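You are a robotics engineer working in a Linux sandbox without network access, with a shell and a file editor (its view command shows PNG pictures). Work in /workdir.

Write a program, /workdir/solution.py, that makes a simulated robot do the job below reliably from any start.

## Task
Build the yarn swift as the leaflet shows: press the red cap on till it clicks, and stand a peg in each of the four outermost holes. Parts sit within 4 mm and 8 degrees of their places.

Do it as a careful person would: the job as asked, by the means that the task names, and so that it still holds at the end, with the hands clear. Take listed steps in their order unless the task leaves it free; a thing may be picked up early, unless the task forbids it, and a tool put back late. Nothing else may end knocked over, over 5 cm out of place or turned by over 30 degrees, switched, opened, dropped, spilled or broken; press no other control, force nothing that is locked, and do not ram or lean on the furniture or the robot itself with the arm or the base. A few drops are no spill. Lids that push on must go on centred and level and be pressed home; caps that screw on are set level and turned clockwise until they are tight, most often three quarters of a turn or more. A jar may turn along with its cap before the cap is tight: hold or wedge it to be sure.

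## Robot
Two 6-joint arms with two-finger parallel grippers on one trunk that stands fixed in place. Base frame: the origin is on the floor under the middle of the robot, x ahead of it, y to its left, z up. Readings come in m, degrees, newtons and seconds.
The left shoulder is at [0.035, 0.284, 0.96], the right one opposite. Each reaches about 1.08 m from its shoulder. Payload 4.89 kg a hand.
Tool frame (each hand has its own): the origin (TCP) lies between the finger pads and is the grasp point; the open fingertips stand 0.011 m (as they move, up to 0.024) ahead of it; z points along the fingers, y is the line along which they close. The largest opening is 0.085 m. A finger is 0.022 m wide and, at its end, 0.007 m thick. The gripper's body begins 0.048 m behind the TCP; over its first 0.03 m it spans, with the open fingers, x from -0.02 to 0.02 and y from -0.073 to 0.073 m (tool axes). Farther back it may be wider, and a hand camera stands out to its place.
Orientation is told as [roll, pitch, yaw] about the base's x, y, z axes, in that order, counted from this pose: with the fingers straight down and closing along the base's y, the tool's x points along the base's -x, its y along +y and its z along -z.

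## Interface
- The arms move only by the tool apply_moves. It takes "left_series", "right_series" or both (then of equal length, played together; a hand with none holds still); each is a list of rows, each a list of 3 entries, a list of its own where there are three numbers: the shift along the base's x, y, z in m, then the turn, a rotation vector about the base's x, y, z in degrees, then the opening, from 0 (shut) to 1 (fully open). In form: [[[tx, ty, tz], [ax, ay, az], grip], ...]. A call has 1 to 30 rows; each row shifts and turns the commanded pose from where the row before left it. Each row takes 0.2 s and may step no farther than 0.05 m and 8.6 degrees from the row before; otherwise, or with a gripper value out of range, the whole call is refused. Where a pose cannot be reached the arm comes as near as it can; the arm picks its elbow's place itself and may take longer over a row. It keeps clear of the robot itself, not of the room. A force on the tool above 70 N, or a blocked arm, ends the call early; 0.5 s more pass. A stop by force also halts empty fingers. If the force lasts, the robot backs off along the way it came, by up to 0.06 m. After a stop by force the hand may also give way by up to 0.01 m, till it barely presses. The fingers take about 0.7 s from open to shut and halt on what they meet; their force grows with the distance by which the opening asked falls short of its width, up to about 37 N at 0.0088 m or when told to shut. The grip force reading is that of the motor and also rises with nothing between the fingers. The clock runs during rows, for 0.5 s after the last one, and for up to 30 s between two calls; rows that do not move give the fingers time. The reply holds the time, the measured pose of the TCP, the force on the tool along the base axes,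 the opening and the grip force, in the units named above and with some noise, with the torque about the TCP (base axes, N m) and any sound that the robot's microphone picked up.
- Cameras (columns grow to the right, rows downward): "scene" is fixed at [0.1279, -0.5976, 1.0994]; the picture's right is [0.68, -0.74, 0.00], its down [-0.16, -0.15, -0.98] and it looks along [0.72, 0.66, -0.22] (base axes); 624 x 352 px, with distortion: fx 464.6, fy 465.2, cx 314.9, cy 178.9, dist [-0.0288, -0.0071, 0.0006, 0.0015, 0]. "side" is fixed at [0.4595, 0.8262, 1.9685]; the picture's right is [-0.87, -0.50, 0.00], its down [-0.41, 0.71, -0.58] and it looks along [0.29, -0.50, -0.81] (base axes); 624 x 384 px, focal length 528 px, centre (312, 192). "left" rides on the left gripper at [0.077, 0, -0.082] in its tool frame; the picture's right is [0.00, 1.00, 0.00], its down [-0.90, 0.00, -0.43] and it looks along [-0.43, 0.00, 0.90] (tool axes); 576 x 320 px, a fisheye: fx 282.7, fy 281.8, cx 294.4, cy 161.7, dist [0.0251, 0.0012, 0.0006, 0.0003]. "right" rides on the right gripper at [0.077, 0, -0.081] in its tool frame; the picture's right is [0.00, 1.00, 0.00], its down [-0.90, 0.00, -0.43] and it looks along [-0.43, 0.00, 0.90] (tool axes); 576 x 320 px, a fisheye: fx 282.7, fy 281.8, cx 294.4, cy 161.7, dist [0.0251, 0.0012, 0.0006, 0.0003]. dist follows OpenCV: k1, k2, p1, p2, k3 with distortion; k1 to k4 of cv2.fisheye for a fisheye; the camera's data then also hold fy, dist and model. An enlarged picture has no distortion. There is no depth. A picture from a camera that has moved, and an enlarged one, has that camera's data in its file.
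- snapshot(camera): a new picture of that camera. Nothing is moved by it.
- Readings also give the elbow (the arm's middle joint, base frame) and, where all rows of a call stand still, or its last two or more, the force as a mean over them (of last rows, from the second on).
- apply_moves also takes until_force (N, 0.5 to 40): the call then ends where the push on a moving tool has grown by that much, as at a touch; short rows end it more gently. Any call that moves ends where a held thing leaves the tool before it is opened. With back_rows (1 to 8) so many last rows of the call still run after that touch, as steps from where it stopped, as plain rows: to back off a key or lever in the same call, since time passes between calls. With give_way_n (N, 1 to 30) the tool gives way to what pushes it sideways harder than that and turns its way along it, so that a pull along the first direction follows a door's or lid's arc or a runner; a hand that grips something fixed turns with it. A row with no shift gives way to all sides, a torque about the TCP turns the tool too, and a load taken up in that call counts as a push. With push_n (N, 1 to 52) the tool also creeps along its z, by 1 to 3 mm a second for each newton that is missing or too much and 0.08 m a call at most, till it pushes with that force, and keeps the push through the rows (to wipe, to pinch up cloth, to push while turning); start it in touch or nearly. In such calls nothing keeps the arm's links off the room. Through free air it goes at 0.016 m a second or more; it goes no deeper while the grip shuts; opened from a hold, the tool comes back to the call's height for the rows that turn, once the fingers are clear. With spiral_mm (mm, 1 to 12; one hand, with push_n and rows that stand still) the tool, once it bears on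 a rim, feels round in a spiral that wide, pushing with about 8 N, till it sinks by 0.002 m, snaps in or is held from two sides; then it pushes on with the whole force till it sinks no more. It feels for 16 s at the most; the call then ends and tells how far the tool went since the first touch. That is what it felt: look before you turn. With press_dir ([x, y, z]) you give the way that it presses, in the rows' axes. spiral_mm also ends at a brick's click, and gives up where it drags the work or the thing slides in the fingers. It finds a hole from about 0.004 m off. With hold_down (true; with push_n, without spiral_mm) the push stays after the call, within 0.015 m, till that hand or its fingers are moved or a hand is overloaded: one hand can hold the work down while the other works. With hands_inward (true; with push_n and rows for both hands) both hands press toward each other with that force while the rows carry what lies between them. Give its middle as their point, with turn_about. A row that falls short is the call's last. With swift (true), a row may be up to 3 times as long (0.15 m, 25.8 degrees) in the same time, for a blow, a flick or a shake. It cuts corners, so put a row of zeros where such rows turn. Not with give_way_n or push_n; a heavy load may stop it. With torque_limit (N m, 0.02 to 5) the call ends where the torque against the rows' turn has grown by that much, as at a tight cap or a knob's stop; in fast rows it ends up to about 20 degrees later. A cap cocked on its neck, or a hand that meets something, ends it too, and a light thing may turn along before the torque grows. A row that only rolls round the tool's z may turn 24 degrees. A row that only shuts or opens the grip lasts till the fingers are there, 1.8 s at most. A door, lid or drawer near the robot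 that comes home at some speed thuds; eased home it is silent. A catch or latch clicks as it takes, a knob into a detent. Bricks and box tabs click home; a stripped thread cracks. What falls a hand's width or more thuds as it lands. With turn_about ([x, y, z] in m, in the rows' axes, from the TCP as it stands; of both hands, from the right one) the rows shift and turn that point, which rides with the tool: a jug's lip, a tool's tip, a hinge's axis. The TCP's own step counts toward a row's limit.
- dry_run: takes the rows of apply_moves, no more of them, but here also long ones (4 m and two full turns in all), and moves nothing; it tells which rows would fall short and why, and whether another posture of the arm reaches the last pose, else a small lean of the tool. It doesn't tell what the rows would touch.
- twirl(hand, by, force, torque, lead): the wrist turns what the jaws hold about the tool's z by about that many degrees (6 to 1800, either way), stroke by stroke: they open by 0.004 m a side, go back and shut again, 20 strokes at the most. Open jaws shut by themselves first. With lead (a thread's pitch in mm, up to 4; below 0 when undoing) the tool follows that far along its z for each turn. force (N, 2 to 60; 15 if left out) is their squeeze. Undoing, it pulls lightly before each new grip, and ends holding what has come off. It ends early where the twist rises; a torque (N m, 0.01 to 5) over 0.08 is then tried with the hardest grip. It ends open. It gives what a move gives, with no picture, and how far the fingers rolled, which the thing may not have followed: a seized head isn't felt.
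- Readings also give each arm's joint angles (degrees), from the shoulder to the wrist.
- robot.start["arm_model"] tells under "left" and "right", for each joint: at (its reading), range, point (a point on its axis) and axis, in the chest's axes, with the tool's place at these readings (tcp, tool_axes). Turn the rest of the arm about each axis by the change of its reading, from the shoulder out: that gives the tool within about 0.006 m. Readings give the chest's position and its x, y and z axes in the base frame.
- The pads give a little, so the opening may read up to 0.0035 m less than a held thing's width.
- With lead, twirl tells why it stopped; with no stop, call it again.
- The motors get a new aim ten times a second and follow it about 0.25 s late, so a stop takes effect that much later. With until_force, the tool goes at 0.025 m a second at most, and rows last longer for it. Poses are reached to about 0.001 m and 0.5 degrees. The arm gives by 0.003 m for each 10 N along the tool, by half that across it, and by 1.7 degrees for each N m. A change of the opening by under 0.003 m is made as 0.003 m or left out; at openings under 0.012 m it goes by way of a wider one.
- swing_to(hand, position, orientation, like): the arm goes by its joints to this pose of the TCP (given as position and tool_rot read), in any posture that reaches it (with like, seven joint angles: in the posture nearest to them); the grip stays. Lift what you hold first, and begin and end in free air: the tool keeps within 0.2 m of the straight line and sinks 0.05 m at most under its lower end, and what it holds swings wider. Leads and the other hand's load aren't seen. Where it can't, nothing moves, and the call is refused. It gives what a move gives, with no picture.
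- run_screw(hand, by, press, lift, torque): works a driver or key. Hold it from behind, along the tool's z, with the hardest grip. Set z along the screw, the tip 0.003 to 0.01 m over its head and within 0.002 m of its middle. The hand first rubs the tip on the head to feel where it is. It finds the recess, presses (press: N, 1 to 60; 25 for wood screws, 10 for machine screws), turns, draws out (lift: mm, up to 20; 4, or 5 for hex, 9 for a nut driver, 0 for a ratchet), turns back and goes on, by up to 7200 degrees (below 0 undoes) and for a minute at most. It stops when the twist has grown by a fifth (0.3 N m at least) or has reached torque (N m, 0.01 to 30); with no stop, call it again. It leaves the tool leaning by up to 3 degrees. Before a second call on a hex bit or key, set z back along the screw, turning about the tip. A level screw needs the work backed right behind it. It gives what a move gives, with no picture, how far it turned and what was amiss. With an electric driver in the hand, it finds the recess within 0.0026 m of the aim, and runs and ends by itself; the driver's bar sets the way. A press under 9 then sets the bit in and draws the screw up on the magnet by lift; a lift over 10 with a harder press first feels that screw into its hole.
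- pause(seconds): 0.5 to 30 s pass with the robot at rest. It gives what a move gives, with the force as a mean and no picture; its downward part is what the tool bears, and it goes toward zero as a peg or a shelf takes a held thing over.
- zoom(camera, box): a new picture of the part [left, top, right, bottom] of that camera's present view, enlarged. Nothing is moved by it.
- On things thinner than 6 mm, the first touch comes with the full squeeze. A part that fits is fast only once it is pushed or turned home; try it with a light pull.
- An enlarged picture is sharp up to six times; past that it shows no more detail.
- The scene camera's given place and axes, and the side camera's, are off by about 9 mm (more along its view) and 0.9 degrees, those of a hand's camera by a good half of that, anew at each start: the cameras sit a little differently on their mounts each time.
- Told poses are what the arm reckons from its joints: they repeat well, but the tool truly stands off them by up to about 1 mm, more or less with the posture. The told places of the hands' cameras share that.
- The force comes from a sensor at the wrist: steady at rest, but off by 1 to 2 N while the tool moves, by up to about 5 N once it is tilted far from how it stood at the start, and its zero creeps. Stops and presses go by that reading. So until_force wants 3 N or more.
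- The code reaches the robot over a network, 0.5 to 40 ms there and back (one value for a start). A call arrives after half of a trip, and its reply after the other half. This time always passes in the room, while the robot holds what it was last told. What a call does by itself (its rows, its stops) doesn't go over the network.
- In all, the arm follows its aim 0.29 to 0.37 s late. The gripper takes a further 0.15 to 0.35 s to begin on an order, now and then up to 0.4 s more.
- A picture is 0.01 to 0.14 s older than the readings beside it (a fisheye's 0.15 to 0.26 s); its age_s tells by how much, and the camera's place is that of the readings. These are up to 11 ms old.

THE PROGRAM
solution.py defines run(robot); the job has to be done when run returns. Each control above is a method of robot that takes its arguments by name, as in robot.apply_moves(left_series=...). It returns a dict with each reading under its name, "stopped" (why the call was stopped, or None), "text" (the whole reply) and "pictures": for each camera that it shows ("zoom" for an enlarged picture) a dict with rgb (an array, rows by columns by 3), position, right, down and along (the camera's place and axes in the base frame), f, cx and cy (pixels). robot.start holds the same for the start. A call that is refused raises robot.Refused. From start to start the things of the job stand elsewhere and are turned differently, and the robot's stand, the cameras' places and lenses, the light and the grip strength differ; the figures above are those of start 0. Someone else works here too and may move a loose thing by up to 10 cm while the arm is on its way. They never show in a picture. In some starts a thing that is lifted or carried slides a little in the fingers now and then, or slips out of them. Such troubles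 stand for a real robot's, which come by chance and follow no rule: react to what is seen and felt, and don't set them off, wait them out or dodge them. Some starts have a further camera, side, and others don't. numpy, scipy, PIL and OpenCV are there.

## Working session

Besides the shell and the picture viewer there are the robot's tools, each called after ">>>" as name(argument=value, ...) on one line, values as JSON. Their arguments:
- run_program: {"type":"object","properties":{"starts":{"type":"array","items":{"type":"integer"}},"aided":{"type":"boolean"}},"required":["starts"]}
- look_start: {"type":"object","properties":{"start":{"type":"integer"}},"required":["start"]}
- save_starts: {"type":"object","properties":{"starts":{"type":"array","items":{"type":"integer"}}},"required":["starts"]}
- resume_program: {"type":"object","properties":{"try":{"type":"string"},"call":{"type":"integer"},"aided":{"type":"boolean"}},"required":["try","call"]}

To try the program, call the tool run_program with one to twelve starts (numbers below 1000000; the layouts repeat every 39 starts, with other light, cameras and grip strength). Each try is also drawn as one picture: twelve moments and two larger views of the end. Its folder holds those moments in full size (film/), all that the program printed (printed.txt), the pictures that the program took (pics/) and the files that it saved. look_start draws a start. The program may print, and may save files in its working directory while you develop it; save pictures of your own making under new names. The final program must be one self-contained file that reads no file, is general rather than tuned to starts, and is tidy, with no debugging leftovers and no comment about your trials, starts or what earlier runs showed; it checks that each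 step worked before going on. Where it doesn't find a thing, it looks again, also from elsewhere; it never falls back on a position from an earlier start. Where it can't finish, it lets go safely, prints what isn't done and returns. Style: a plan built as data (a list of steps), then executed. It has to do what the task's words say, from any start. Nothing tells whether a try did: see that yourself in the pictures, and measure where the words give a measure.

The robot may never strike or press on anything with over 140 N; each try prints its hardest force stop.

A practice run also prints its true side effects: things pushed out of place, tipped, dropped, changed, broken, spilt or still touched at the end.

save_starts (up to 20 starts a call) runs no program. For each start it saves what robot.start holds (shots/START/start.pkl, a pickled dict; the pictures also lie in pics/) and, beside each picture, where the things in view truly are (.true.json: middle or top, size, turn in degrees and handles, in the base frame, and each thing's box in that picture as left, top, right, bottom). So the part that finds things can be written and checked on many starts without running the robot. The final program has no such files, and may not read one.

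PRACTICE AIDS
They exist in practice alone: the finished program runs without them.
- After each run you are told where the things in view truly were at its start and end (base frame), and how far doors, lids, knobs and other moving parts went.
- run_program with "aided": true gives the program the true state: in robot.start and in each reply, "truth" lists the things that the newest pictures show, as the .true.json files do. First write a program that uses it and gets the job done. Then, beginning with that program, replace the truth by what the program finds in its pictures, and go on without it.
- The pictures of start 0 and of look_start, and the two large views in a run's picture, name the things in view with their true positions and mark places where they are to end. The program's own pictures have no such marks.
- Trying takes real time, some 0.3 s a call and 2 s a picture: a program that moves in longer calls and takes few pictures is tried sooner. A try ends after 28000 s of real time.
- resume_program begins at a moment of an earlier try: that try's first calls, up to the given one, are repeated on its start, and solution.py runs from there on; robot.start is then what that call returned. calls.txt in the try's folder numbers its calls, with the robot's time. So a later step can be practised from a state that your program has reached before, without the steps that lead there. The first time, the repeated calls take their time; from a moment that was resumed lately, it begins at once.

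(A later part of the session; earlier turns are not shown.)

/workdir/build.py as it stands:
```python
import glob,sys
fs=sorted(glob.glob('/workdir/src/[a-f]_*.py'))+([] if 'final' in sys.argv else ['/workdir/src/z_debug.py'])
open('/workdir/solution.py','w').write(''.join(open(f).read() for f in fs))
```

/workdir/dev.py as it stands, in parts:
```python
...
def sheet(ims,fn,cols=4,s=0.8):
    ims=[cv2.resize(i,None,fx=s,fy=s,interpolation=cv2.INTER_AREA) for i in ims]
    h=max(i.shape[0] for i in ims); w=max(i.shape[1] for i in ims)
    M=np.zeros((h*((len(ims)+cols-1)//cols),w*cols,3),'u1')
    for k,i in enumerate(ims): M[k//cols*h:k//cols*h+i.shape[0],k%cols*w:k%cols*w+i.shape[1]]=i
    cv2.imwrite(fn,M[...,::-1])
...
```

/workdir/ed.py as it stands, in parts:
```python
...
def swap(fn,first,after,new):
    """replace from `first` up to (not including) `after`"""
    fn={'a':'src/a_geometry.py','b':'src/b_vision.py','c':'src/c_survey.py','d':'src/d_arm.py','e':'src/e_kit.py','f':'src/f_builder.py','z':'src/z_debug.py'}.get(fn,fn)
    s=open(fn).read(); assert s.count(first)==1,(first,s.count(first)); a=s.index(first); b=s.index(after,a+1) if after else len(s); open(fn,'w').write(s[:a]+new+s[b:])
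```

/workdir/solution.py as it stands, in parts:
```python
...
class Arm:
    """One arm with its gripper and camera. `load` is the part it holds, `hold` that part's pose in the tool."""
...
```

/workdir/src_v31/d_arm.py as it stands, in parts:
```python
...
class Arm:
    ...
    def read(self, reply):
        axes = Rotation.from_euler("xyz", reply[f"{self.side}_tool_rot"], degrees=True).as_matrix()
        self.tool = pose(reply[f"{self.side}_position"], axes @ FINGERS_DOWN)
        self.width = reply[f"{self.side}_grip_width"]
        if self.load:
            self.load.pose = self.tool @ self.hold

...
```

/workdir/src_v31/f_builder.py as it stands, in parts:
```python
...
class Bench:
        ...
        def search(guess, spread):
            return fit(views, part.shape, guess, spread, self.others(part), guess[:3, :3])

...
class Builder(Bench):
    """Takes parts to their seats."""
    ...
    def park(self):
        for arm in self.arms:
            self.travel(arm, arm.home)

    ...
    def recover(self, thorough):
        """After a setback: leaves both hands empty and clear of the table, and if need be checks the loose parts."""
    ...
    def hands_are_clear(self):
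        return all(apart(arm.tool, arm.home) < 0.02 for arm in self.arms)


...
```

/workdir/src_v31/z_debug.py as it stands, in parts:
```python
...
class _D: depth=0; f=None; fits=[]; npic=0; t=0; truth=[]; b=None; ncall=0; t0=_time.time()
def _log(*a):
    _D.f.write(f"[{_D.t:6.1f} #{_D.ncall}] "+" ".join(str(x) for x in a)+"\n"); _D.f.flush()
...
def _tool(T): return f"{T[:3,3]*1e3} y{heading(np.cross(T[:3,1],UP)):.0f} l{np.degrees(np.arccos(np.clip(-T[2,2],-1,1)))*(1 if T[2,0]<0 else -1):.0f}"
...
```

View /workdir/runs/034_start214/film.png

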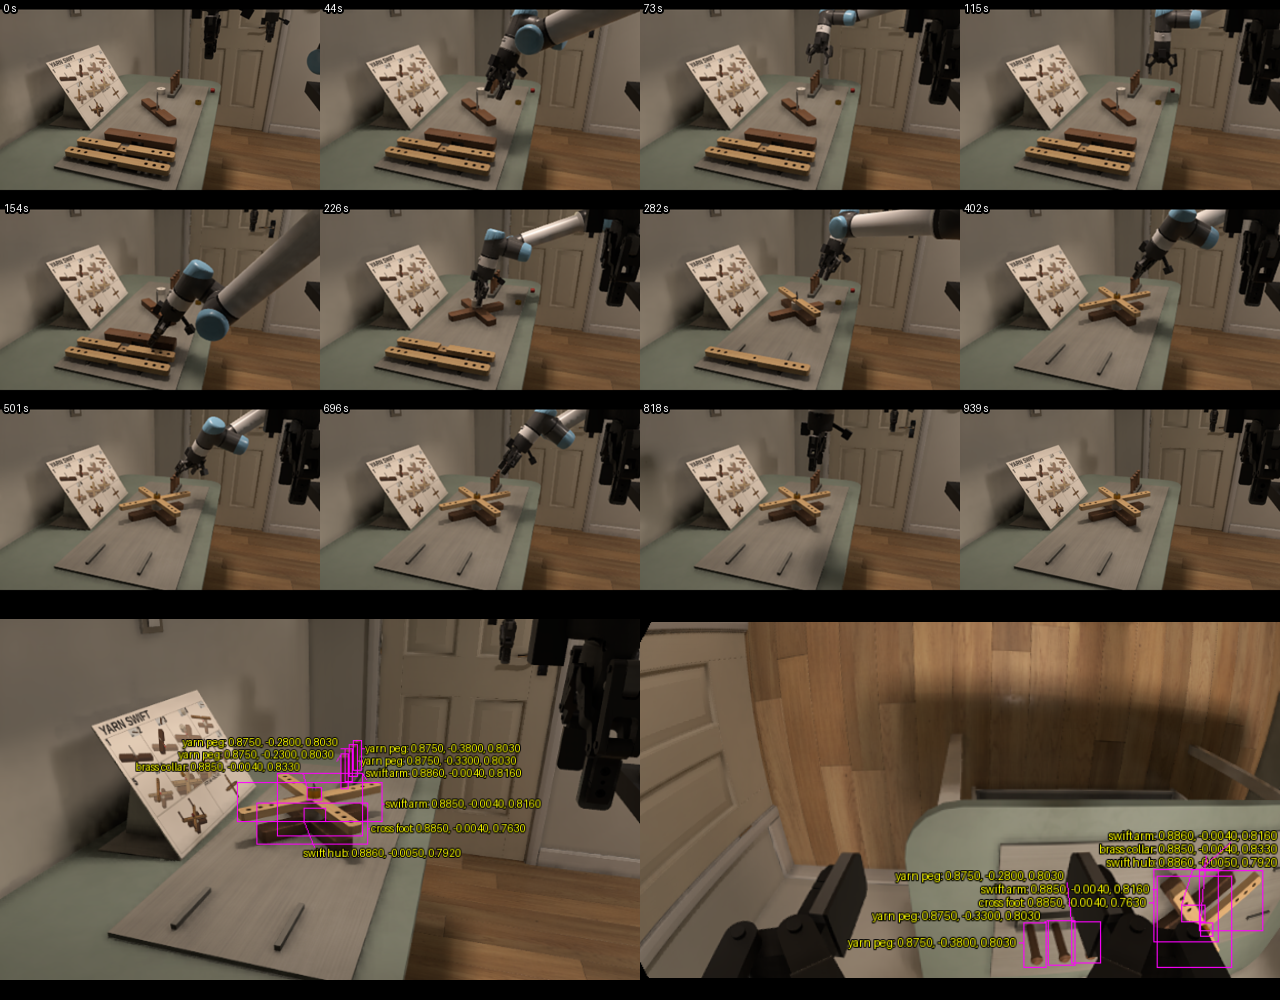

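```bash
cd /workdir && python3 build.py && cat >> solution.py <<'EOF'
MOST_ATTEMPTS=2
PLAN=PLAN[:9]+PLAN[-1:]
_fl=Arm.follow
def _follow(s,tools,**o):
    a=s.aim; n=len(tools); had=s.load
    try: return _fl(s,tools,**o)
    finally:
        if had: _log('   carry',had.name,n,_tool(a),'->',_tool(s.tool),'w',s.width,[(t['name'],t['centre'],t['tilt']) for t in _D.truth if 'cap' in t['name']])
Arm.follow=_follow
EOF
grep -n "left the fingers" runs/0[23]*/printed.txt | sed 's/runs\///; s/\/printed.txt:[0-9]*:/ /' | awk '{print $1, $(NF-4), $(NF-3)}' | tr '\n' ';'
```

```text
020_start157 lower arm;020_start164 the hub;020_start164 lower arm;020_start165 upper arm;020_start165 the cap;021_start120 cross foot;021_start123 the hub;021_start123 peg 1;022_start121 cross foot;022_start121 lower arm;022_start121 upper arm;022_start125 lower arm;022_start125 upper arm;022_start126 the hub;022_start126 lower arm;022_start126 upper arm;022_start127 lower arm;022_start127 upper arm;022_start128 lower arm;022_start128 upper arm;022_start129 cross foot;022_start129 lower arm;022_start129 upper arm;022_start130 the hub;022_start130 the hub;022_start130 lower arm;022_start130 upper arm;022_start131 lower arm;022_start131 upper arm;022_start132 lower arm;022_start132 upper arm;022_start136 lower arm;022_start136 upper arm;022_start136 upper arm;023_start43 lower arm;023_start43 lower arm;023_start43 lower arm;025_start121 lower arm;028_start174 lower arm;028_start175 cross foot;028_start175 upper arm;029_start21 the hub;029_start21 lower arm;029_start26 upper arm;033_start200 cross foot;033_start204 peg 3;033_start208 cross foot;034_start210 cross foot;034_start210 upper arm;034_start210 upper arm;034_start211 cross foot;034_start211 peg 1;034_start214 the cap;034_start217 peg 3;034_start217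 peg 3;034_start217 peg 3;034_start219 the collar;
```

>>> run_program(starts=[214], aided=true)

```text
start 214: the program ran to its end; ended at 425 s after 192 calls; force stops 0; side effects: none; picture: runs/035_start214/film.png
truly, at the start (base frame, m): cross foot middle [0.875, 0.235, 0.763], turned 0.0 degrees; swift hub middle [0.941, -0.253, 0.764], turned 41.0 degrees; brass collar middle [0.726, -0.168, 0.757], turned 119.0 degrees; swift arm middle [0.9, 0.313, 0.768], turned 0.0 degrees; swift arm middle [0.9, 0.377, 0.768], turned 0.0 degrees; yarn peg middle [0.875, -0.23, 0.803], turned -90.0 degrees; yarn peg middle [0.875, -0.28, 0.803], turned -90.0 degrees; yarn peg middle [0.875, -0.33, 0.803], turned -90.0 degrees; yarn peg middle [0.875, -0.38, 0.803], turned -90.0 degrees; spindle cap middle [0.674, -0.374, 0.753], turned 98.0 degrees
truly, at the end (base frame, m): cross foot middle [0.885, -0.005, 0.763], turned 45.0 degrees; swift hub middle [0.885, -0.005, 0.792], turned 71.0 degrees; brass collar middle [0.726, -0.175, 0.757], turned 104.0 degrees; swift arm middle [0.885, -0.005, 0.816], turned -45.0 degrees; swift arm middle [0.885, -0.006, 0.816], turned 45.0 degrees; yarn peg middle [0.875, -0.23, 0.803], turned -90.0 degrees; yarn peg middle [0.875, -0.28, 0.803], turned -90.0 degrees; yarn peg middle [0.875, -0.33, 0.803], turned -90.0 degrees; yarn peg middle [0.875, -0.38, 0.803], turned -90.0 degrees; spindle cap middle [0.674, -0.374, 0.753], turned 98.0 degrees
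slide the collar on: the collar left the fingers
slide the collar on: the collar left the fingers
Not done: slide the collar on; set the cap on; take the hands away
```

```bash
cd /workdir && grep -n "TRANSFER collar" -A22 runs/035_start214/debug.txt | grep -v "fit[0-9]" | cut -c1-220 | head -30; cat > solution.py <<'EOF'
def run(robot):
    s=robot.start
    def show(r): print(r['time'],r['right_position'],r['right_tool_rot'],r['right_grip_width'],r.get('right_grip_force'),r.get('stopped'),[l for l in r.get('text','').split('\n') if 'heard' in l],[(t['centre'],t['tilt']) for t in r.get('truth',[]) if 'cap' in t['name']])
    show(s)
    for _ in range(6):
        show(robot.snapshot(camera='right')); robot.pause(seconds=0.5)
EOF
```

```text
162:[ 314.1 #140] TRANSFER collar left cost 4.9 pick [ 720.98 -165.36  778.73] y-30 l15 seat [884.73  -6.12 832.14] real 575
163-[ 314.1 #140] MEASURE_SWIFT left
167-[ 321.9 #144] PICK 
168-[ 329.8 #145] CONFIRM collar
170-[ 333.1 #147]    move left 12 {'until_force': 6} [ 721.4 -166.4  778.1] F [0.2, -0.8, -0.2] T [0.11, 0.02, 0.05] w 0.0439 []
171-[ 334.6 #148]    move left 1 {} [ 721.4 -166.4  778.2] F [0.2, -0.9, 0.4] T [0.1, 0.01, 0.05] w 0.03 []
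172-[ 336.3 #149]    carry collar 5 [ 721.23 -165.38  778.  ] y-30 l15 -> [ 721.  -166.1  827.9] y-30 l15 w 0.03 [('spindle cap', [0.674, -0.374, 0.753], 90)]
173-[ 336.3 #149] PLACE 
174-[ 338.2 #150]    move left 14 {} [ 745.  -141.7  903. ] F [0.1, -0.9, -0.7] T [0.11, -0.02, 0.05] w 0.0 ['stopped in row 6 (left hand): the held thing left the tool; the commanded pose is now the measured one']
175-[ 338.2 #150]    carry collar 14 [ 721.17 -165.56  827.97] y-30 l15 -> [ 745.  -141.7  903. ] y-32 l15 w 0.0 [('spindle cap', [0.674, -0.374, 0.753], 90)]
176-[ 338.2 #150]   !! place the collar left the fingers
177-[ 338.2 #150]   !! transfer the collar left the fingers
178-[ 338.2 #150] RECOVER False
179-[ 339.5 #151]    move left 1 {} [ 745.3 -141.6  902.8] F [-0.5, -0.9, -0.6] T [0.1, -0.08, 0.06] w 0.0139 []
180-[ 341.2 #152] FOLLOW_UP collar [885.17  -5.3  832.17] yaw -45.0 tilt 0.0
--
195:[ 387.5 #177] TRANSFER collar right cost 4.8 pick [ 721.01 -168.34  778.66] y15 l10 seat [885.17  -5.3  832.17] real 714
196-[ 387.5 #177] MEASURE_SWIFT right
200-[ 398.0 #181] PICK 
201-[ 404.2 #182]    move right 1 {} [ 912.3 -161.1  886.8] F [-0.8, 1.1, 0.4] T [-0.18, -0.1, -0.03] w 0.0439 []
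202-[ 408.6 #183] CONFIRM collar
204-[ 411.8 #185]    move right 11 {'until_force': 6} [ 720.6 -167.1  779.3] F [-0.4, -0.7, -0.8] T [0.1, -0.05, 0.03] w 0.0439 []
205-[ 413.7 #186]    move right 1 {} [ 720.6 -167.1  779.4] F [-0.2, -0.7, -0.4] T [0.11, -0.06, 0.02] w 0.03 []
206-[ 415.4 #187]    carry collar 5 [ 720.58 -167.76  779.44] y15 l10 -> [ 720.7 -167.1  829.2] y15 l10 w 0.03 [('spindle cap', [0.674, -0.374, 0.753], 90)]
207-[ 415.4 #187] PLACE 
208-[ 417.1 #188]    move right 13 {} [ 736.8 -151.8  904.1] F [-0.8, -1.0, -0.8] T [0.13, -0.12, 0.03] w 0.0 ['stopped in row 4 (right hand): the held thing left the tool; the commanded pose is now the measured one']
209-[ 417.1 #188]    carry collar 13 [ 720.61 -167.59  829.38] y15 l10 -> [ 736.8 -151.8  904.1] y18 l10 w 0.0 [('spindle cap', [0.674, -0.374, 0.753], 90)]
210-[ 417.1 #188]   !! place the collar left the fingers
211-[ 417.1 #188]   !! transfer the collar left the fingers
212-[ 417.1 #188] RECOVER False
```

>>> resume_program(try="034_start214", call=171, aided=true)

```text
start 214: the program crashed; ended at 394 s after 1 calls; force stops 0; side effects: swift cap on the floor; picture: runs/036_start214/film.png
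truly, at the start (base frame, m): cross foot middle [0.875, 0.235, 0.763], turned 0.0 degrees; swift hub middle [0.941, -0.253, 0.764], turned 41.0 degrees; brass collar middle [0.726, -0.168, 0.757], turned 119.0 degrees; swift arm middle [0.9, 0.313, 0.768], turned 0.0 degrees; swift arm middle [0.9, 0.377, 0.768], turned 0.0 degrees; yarn peg middle [0.875, -0.23, 0.803], turned -90.0 degrees; yarn peg middle [0.875, -0.28, 0.803], turned -90.0 degrees; yarn peg middle [0.875, -0.33, 0.803], turned -90.0 degrees; yarn peg middle [0.875, -0.38, 0.803], turned -90.0 degrees; spindle cap middle [0.674, -0.374, 0.753], turned 98.0 degrees
truly, at the end (base frame, m): cross foot middle [0.885, -0.004, 0.763], turned 45.0 degrees; swift hub middle [0.886, -0.005, 0.792], turned 71.0 degrees; brass collar middle [0.885, -0.004, 0.833], turned 104.0 degrees; swift arm middle [0.886, -0.004, 0.816], turned -45.0 degrees; swift arm middle [0.885, -0.004, 0.816], turned 45.0 degrees; yarn peg middle [0.875, -0.23, 0.803], turned -90.0 degrees; yarn peg middle [0.875, -0.28, 0.803], turned -90.0 degrees; yarn peg middle [0.875, -0.33, 0.803], turned -90.0 degrees; yarn peg middle [0.875, -0.38, 0.803], turned -90.0 degrees; spindle cap middle [0.219, -0.39, 0.013], turned -65.0 degrees; yarn swift project board middle [0.89, -0.005, 0.753], turned -90.0 degrees; spindle foot middle [0.885, -0.004, 0.802], turned -45.0 degrees
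393.6 [0.6585, -0.3766, 0.8187] [-0.2, -39.9, 8.1] 0.0139 0.1 None ['heard: thud, thud'] [([0.219, -0.39, 0.013], 90)]
Traceback (most recent call last):
  File "solution.py", line 6, in run
    show(robot.snapshot(camera='right')); robot.pause(seconds=0.5)
    ~~~~^^^^^^^^^^^^^^^^^^^^^^^^^^^^^^^^
  File "solution.py", line 3, in show
    def show(r): print(r['time'],r['right_position'],r['right_tool_rot'],r['right_grip_width'],r.get('right_grip_force'),r.get('stopped'),[l for l in r.get('text','').split('\n') if 'heard' in l],[(t['centre'],t['tilt']) for t in r.get('truth',[]) if 'cap' in t['name']])
                       ~^^^^^^^^
KeyError: 'time'
```

```bash
cd /workdir && cat > solution.py <<'EOF'
def run(robot):
    def show(r): print(r.get('time'),r.get('right_position'),r.get('right_grip_width'),r.get('right_grip_force'),r.get('right_contact_force'),r.get('stopped'),[l for l in r.get('text','').split('\n') if 'heard' in l],[(t['centre'],t['tilt'],t['yaw']) for t in r.get('truth',[]) if 'cap' in t['name']])
    show(robot.start)
    show(robot.zoom(camera='right',box=[200,170,390,320]))
    show(robot.pause(seconds=1))
    for dz in (0.007,0.007,0.007,0.015,0.015):
        show(robot.apply_moves(right_series=[[[0,0,dz],[0,0,0],0]]))
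        show(robot.zoom(camera='right',box=[200,170,390,320]))
EOF
```

```text
(no output)
```

>>> resume_program(try="034_start214", call=169, aided=true)

```text
start 214: the program ran to its end; ended at 396 s after 12 calls; force stops 0; side effects: none; picture: runs/037_start214/film.png
truly, at the start (base frame, m): cross foot middle [0.875, 0.235, 0.763], turned 0.0 degrees; swift hub middle [0.941, -0.253, 0.764], turned 41.0 degrees; brass collar middle [0.726, -0.168, 0.757], turned 119.0 degrees; swift arm middle [0.9, 0.313, 0.768], turned 0.0 degrees; swift arm middle [0.9, 0.377, 0.768], turned 0.0 degrees; yarn peg middle [0.875, -0.23, 0.803], turned -90.0 degrees; yarn peg middle [0.875, -0.28, 0.803], turned -90.0 degrees; yarn peg middle [0.875, -0.33, 0.803], turned -90.0 degrees; yarn peg middle [0.875, -0.38, 0.803], turned -90.0 degrees; spindle cap middle [0.674, -0.374, 0.753], turned 98.0 degrees
truly, at the end (base frame, m): cross foot middle [0.885, -0.004, 0.763], turned 45.0 degrees; swift hub middle [0.886, -0.005, 0.792], turned 71.0 degrees; brass collar middle [0.885, -0.004, 0.833], turned 104.0 degrees; swift arm middle [0.886, -0.004, 0.816], turned -45.0 degrees; swift arm middle [0.885, -0.004, 0.816], turned 45.0 degrees; yarn peg middle [0.875, -0.23, 0.803], turned -90.0 degrees; yarn peg middle [0.875, -0.28, 0.803], turned -90.0 degrees; yarn peg middle [0.875, -0.33, 0.803], turned -90.0 degrees; yarn peg middle [0.875, -0.38, 0.803], turned -90.0 degrees; spindle cap middle [0.647, -0.382, 0.751], turned 168.0 degrees; yarn swift project board middle [0.89, -0.005, 0.753], turned -90.0 degrees; spindle foot middle [0.885, -0.004, 0.802], turned -45.0 degrees
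390.7 [0.6583, -0.3765, 0.7691] 0.0257 32.5 [-1.1, -2.3, -1.8] None [] [([0.674, -0.375, 0.753], 90, 98.0)]
None None None None None None [] [([0.674, -0.375, 0.753], 90, 98.0)]
392.2 [0.6583, -0.3765, 0.7691] 0.0257 32.8 [-1.0, -2.3, -1.7] None [] [([0.674, -0.375, 0.753], 90, 98.0)]
393.1 [0.6586, -0.3764, 0.776] 0.0257 32.1 [-1.5, -2.5, -2.8] None [] [([0.674, -0.374, 0.76], 90, 98.0)]
None None None None None None [] [([0.674, -0.374, 0.76], 90, 98.0)]
394.0 [0.6585, -0.3765, 0.7831] 0.0257 33.2 [-1.3, -2.0, -2.5] None [] [([0.674, -0.375, 0.767], 90, 98.0)]
None None None None None None [] [([0.674, -0.375, 0.767], 90, 98.0)]
394.9 [0.6587, -0.3765, 0.7902] 0.0175 1.1 [-1.0, -2.4, -2.9] None [] [([0.641, -0.391, 0.755], 134, 177.0)]
None None None None None None [] [([0.641, -0.391, 0.755], 134, 177.0)]
395.2 [0.6587, -0.3765, 0.7903] 0.0 25.4 [-1.0, -2.3, -2.7] stopped in row 1 (right hand): the held thing left the tool; the commanded pose is now the measured one [] [([0.647, -0.383, 0.752], 175, 170.0)]
None None None None None None [] [([0.647, -0.383, 0.752], 175, 170.0)]
396.1 [0.6585, -0.3763, 0.8056] 0.0 25.4 [-1.2, -2.4, -2.7] None [] [([0.647, -0.382, 0.751], 180, 168.0)]
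None None None None None None [] [([0.647, -0.382, 0.751], 180, 168.0)]
```

```bash
cd /workdir && python3 - <<'EOF'
exec(open('dev.py').read())
fs=sorted(glob.glob('runs/037_start214/pics/*zoom.png'))[-6:][:4]
sheet([np.array(Image.open(f).convert('RGB')) for f in fs],'tmp/cap.png',cols=4,s=0.55); print(fs)
EOF
```

```text
['runs/037_start214/pics/206_zoom.png', 'runs/037_start214/pics/209_zoom.png', 'runs/037_start214/pics/211_zoom.png', 'runs/037_start214/pics/213_zoom.png']
```

View /workdir/tmp/cap.png

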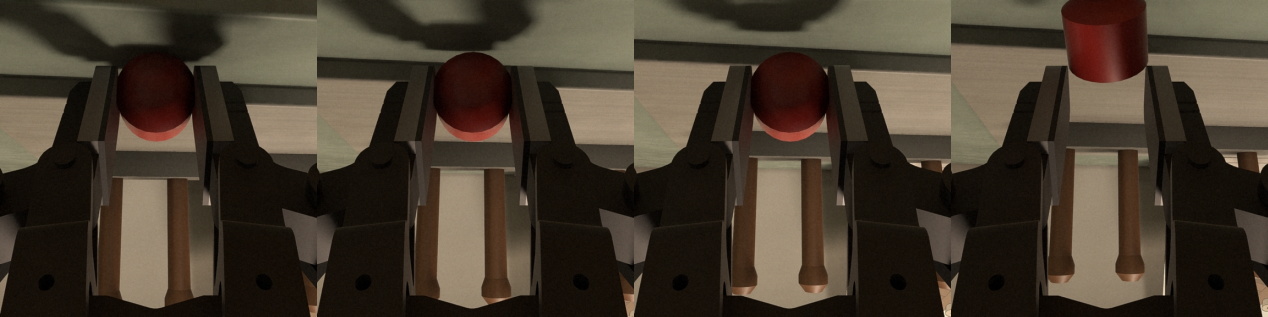

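```bash
cd /workdir && cat > tmp/edit2.py <<'EOF'
from ed import *
swap('f',"def run(robot):",None,'''def open_steps(builder):
    return [step for step in PLAN if not step.is_done(builder, *step.details)]


def run(robot):
    """Always works on the first step that is not done, so that a step which comes undone is done again."""
    builder, attempts = Builder(robot), Counter()
    while (steps := open_steps(builder)) and attempts[steps[0]] < MOST_ATTEMPTS:
        step = steps[0]
        attempts[step] += 1
        try:
            step.action(builder, *step.details)
        except (Setback, robot.Refused) as setback:
            print(f"{step.aim}: {setback}")
            builder.recover(thorough=attempts[step] % 3 == 0)
    if not builder.hands_are_clear():
        with suppress(Setback, robot.Refused):
            builder.park()
    undone = "; ".join(step.aim for step in open_steps(builder))
    print(f"Not done: {undone}" if undone else "The yarn swift is built.")
''')
EOF
PYTHONPATH=. python3 tmp/edit2.py && python3 build.py final && awk 'length>120' solution.py; python3 - <<'EOF'
import ast,re,collections
src=open('/workdir/solution.py').read(); tree=ast.parse(src)
words=collections.Counter(re.findall(r'\w+',src)); names=set()
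for n in ast.walk(tree):
    if isinstance(n,(ast.FunctionDef,ast.ClassDef)): names.add(n.name)
    if isinstance(n,ast.Name) and isinstance(n.ctx,ast.Store): names.add(n.id)
    if isinstance(n,ast.Attribute) and isinstance(n.ctx,ast.Store): names.add(n.attr)
    if isinstance(n,(ast.Import,ast.ImportFrom)): names|={a.asname or a.name for a in n.names}
print('unused',[n for n in names if words[n]<2])
print([l.strip() for l in src.split('\n') if re.search(r'open\(|truth|pickle|print\(|\btry\b.*start|sleep',l)])
EOF
sed -n 25,288p src/a_geometry.py
```

```text
unused ['run']
['print(f"{step.aim}: {setback}")', 'print(f"Not done: {undone}" if undone else "The yarn swift is built.")']

# ---------------------------------------------------------------- poses

def pose(position=(0, 0, 0), axes=np.eye(3)):
    result = np.eye(4)
    result[:3, :3], result[:3, 3] = axes, position
    return result


def turn(vector):
    return Rotation.from_rotvec(vector, degrees=True).as_matrix()


def turn_between(start, end):
    return Rotation.from_matrix(end[:3, :3] @ start[:3, :3].T).as_rotvec(degrees=True)


def inverse(frame):
    return pose(-frame[:3, :3].T @ frame[:3, 3], frame[:3, :3].T)


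def carry(frame, points):
    return np.asarray(points) @ frame[:3, :3].T + frame[:3, 3]


def raised(frames, height):
    return pose(UP * height) @ frames


def nudged(frame, change, axes=np.eye(3)):
    """The frame shifted (mm) and turned about its origin (degrees) along the given axes."""
    return pose(frame[:3, 3] + axes @ change[:3] * MM, turn(axes @ change[3:]) @ frame[:3, :3])


def change_between(start, end, axes):
    return np.r_[(end - start)[:3, 3] @ axes / MM, turn_between(start, end) @ axes]


def between(start, end, share):
    return pose(start[:3, 3] + share * (end - start)[:3, 3], turn(share * turn_between(start, end)) @ start[:3, :3])


def level(position, yaw=0.0):
    return pose(position, turn(UP * yaw))


def levelled(frame):
    return level(frame[:3, 3], heading(frame[:3, 0]))


def tool_axes(yaw, lean):
    """Fingers leaning towards the yaw; a positive lean lowers the hand camera."""
    return turn(UP * yaw) @ turn([0, -lean, 0]) @ FINGERS_DOWN


def unit(vectors):
    vectors = np.asarray(vectors, float)
    return vectors / np.maximum(np.linalg.norm(vectors, axis=-1, keepdims=True), 1e-12)


def dot(first, second):
    return np.sum(first * second, -1)


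def heading(vector):
    return np.degrees(np.arctan2(vector[1], vector[0]))


def tilt(frame):
    return np.degrees(np.arccos(np.clip(frame[2, 2], -1, 1)))


def wrapped(angle, period=360.0):
    return (angle + period / 2) % period - period / 2


def apart(first, second):
    return np.linalg.norm(first[:3, 3] - second[:3, 3])


def line(start, end, spacing):
    """Evenly spread points between two points, the ends left out."""
    start, end = np.asarray(start, float), np.asarray(end, float)
    count = max(1, int(np.linalg.norm(end - start) / spacing))
    return start + ((np.arange(count) + 0.5) / count)[:, None] * (end - start)


# ---------------------------------------------------------------- shapes

def edge_rows(points, tangents, first, second):
    """Edge samples: point, tangent and the normals of the two faces that meet there."""
    return np.stack(np.broadcast_arrays(points, unit(tangents), unit(first), unit(second)), 1)


def spokes(count):
    angles = np.arange(count) * 2 * np.pi / count
    return np.stack([np.cos(angles), np.sin(angles), np.zeros(count)], 1)


def hole_rim(centre, radius, normal):
    out = spokes(28)
    return edge_rows(centre + radius * out, np.cross(UP, out), normal, normal)


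def prism_edges(corners, bottom, top, spacing):
    corners = np.array([[x, y, 0.0] for x, y in corners])
    sides = np.roll(corners, -1, 0) - corners
    normals = np.cross(sides, UP)
    rows = []
    for corner, side, normal, before in zip(corners, sides, normals, np.roll(normals, 1, 0)):
        along = line(corner, corner + side, spacing)
        rows += [edge_rows(along + top * UP, side, UP, normal),
                 edge_rows(along + bottom * UP, side, -UP, normal),
                 edge_rows(line(corner + bottom * UP, corner + top * UP, spacing), UP, before, normal)]
    return np.concatenate(rows)


def outside_distance(across, along):
    return np.hypot(np.maximum(across, 0), np.maximum(along, 0)) + np.minimum(np.maximum(across, along), 0)


class Block:
    """A plain box round its origin."""

    def __init__(self, length, width, height):
        self.length, self.width, self.height = length, width, height
        corners = np.array([(1, -1), (1, 1), (-1, 1), (-1, -1)]) * [length / 2, width / 2]
        self.edges = prism_edges(corners, -height / 2, height / 2, 8 * MM)

    def distance(self, points):
        over = np.abs(points) - np.array([self.length, self.width, self.height]) / 2
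        return outside_distance(outside_distance(over[..., 0], over[..., 1]), over[..., 2])


class Round:
    """A turned part round its middle; the profile lists (radius, height) in mm from the bottom up."""

    def __init__(self, profile, bores=(0, 0)):
        profile = np.array(profile, float) * MM
        self.height = profile[-1, 1]
        self.radii, self.levels = profile[:, 0], profile[:, 1] - self.height / 2
        self.length = self.width = 2 * self.radii.max()
        out = spokes(60)
        round_about = np.cross(UP, out)
        steps = np.diff(profile, axis=0)
        normals = [-UP] + [rise * out - flare * UP for flare, rise in steps] + [UP]
        rings = [radius * out + height * UP for radius, height in zip(self.radii, self.levels)]
        rows = []
        for index, ring in enumerate(rings):
            below, above = unit(normals[index]), unit(normals[index + 1])
            if np.sum(np.cross(above, below) * round_about) > 0:
                rows.append(edge_rows(ring, round_about, below, above)[::1 if self.radii[index] > 7 * MM else 3])
        ahead, behind = turn(UP * 3), turn(UP * -3)
        for low, high, normal, step in zip(rings, rings[1:], normals[1:], steps):
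            if step[1] > MM:
                for share in line([0], [1], 1.5 * MM / np.hypot(*step)):
                    rows.append(edge_rows(low + share * (high - low), high - low, normal @ ahead, normal @ behind))
        for bore, side in zip(bores, (-1, 1)):
            if bore:
                rows.append(hole_rim(side * UP * self.height / 2, bore * MM / 2, side * UP))
        self.edges = np.concatenate(rows)

    def distance(self, points):
        radius = np.interp(points[..., 2], self.levels, self.radii)
        return outside_distance(np.hypot(points[..., 0], points[..., 1]) - radius,
                                np.abs(points[..., 2]) - self.height / 2)


class Bar:
    """A bar along x with cut corners and a half-lap notch on its top (side 1) or bottom (side -1).

    Its height includes the rubber pads that it may stand on.
    """

    def __init__(self, size, corner, notch, side, holes=(), bore=0, pads=0, spindle=None):
        self.length, self.width, self.height = np.array(size) * MM
        self.corner, self.notch, self.side, self.spindle = corner * MM, notch * MM, side, spindle
        self.thickness, self.middle = self.height - pads * MM, UP * pads * MM / 2
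        x, y, z, n, c = self.length / 2, self.width / 2, self.thickness / 2, self.notch / 2, self.corner
        end = np.array([(n, -y), (x - c, -y), (x, c - y), (x, y - c), (x - c, y), (n, y)])
        middle = [(n, -y), (n, y), (-n, y), (-n, -y)]
        rows = np.concatenate([prism_edges(end, -z, z, 2.5 * MM), prism_edges(-end, -z, z, 2.5 * MM),
                               prism_edges(middle, *sorted((0, -side * z)), 2.5 * MM)])
        probe = 0.3 * MM * (rows[:, 2] - rows[:, 3])
        rows = [rows[(self.wood(rows[:, 0] + probe) > 0) & (self.wood(rows[:, 0] - probe) > 0)]]
        for face in (UP, -UP):
            for offset, diameter in holes:
                rows += [hole_rim(face * z + [way * offset * MM, 0, 0], diameter * MM / 2, face) for way in (1, -1)]
            if bore:
                rows.append(hole_rim(face * z * (face[2] != side), bore * MM / 2, face))
        for end, flank in product((1, -1), (1, -1)) if pads else ():
            rows.append(hole_rim(np.array([end * (x - 14 * MM), flank * y / 2, -z - pads * MM]), 7 * MM, -UP)[::7])
        self.edges = np.concatenate(rows)
        self.edges[:, 0] += self.middle
        if spindle:
            self.edges = np.r_[self.edges, spindle.edges + np.array([UP * spindle.height / 2, 0 * UP, 0 * UP, 0 * UP])]

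    def waist(self):
        """The same bar with only the edges about its notch."""
        waist = copy(self)
        waist.edges = self.edges[np.abs(self.edges[:, 0, 0]) < self.notch / 2 + MM]
        return waist

    def wood(self, points):
        x, y = np.abs(points[..., 0]) - self.length / 2, np.abs(points[..., 1]) - self.width / 2
        plan = np.maximum(outside_distance(x, y), (x + y + self.corner) / np.sqrt(2))
        notch = np.maximum(np.abs(points[..., 0]) - self.notch / 2, -self.side * points[..., 2])
        return np.maximum(outside_distance(plan, np.abs(points[..., 2]) - self.thickness / 2), -notch)

    def distance(self, points):
        wood = self.wood(points - self.middle)
        return np.minimum(wood, self.spindle.distance(points - UP * self.spindle.height / 2)) if self.spindle else wood


@dataclass(eq=False)
class Thing:
    shape: object
    pose: np.ndarray = None

    def distance(self, points):
        return self.shape.distance(carry(inverse(self.pose), points))

    def outline(self):
        return carry(self.pose, self.shape.edges[:, 0])


def fingertip_reach(width):
    """How far the fingertips stand ahead of the TCP at this opening."""
    return np.sqrt(0.0571 ** 2 - (width / 2 - 0.0049) ** 2) - 0.0320


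class Pads:
    """The edges of the wide open fingertips that the hand's own camera sees, in the tool frame."""

    def __init__(self):
        strokes = np.array([[(-10.6, 42.65, -20), (-10.6, 42.65, 6)], [(-8, 42.65, 10.7), (7, 42.65, 10.7)],
                            [(11, 44.3, -24), (11, 44.3, 6)], [(11, 49.45, -24), (11, 49.45, -3)],
                            [(11, 45, -26.5), (11, 48.5, -26.5)]]) * MM
        self.edges = np.concatenate([edge_rows(line(start, end, 0.7 * MM), end - start, (1, 0, -1), (1, 0, -1))
                                     for start, end in np.r_[strokes, strokes * (1, -1, 1)]])

    def distance(self, points):
        return np.ones(points.shape[:-1])


PADS = Pads()


@lru_cache
def gripper_balls(width):
    """The gripper as rows of (x, y, z, radius) in its tool frame."""
    gap, tip = width / 2 / MM, fingertip_reach(width) / MM
    finger = [(x, gap + 3.5, tip - z, 3.5) for x in (-7.5, -2.5, 2.5, 7.5) for z in np.arange(3.5, 35, 6)]
    finger += [(x, gap + y, tip, 0) for x in (-11, 11) for y in (0, 7)]
    finger += [(x, gap + 9, tip - z, 4.5) for x in (-5, 5) for z in (10, 18, 26, 34)]
    finger += [(x, y, z, 7.5) for x in (-6, 6)
               for y, z in np.linspace((gap + 22, tip - 48), (56.5 + gap / 8, -62 - gap * 0.58), 6)]
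    finger += [(x, y, z, 6) for x in (-13, 0, 13) for y, z in np.linspace((gap + 7, tip - 42), (13, -77), 6)]
    finger += [(0, 8, -59, 11), (0, 16, -72, 16), (0, 25, -85, 18)]
    balls = finger + [(x, -y, z, r) for x, y, z, r in finger]
    balls += [(x, y, -108, 8) for x, y, _ in 30 * spokes(14)]
    balls += [(0, 0, z, 42) for z in (-142, -175, -208, -242)]
    balls += [(80, 0, -99, 21), (55, 0, -113, 9), (-42, 0, -95, 19), (-42, 0, -110, 19)]
    return np.array(balls) * MM
```

```bash
cd /workdir && cp solution.py final_v32.py && rm -rf src_v32 && cp -r src src_v32 && diff final_v31.py final_v32.py | wc -l
```

```text
25
```

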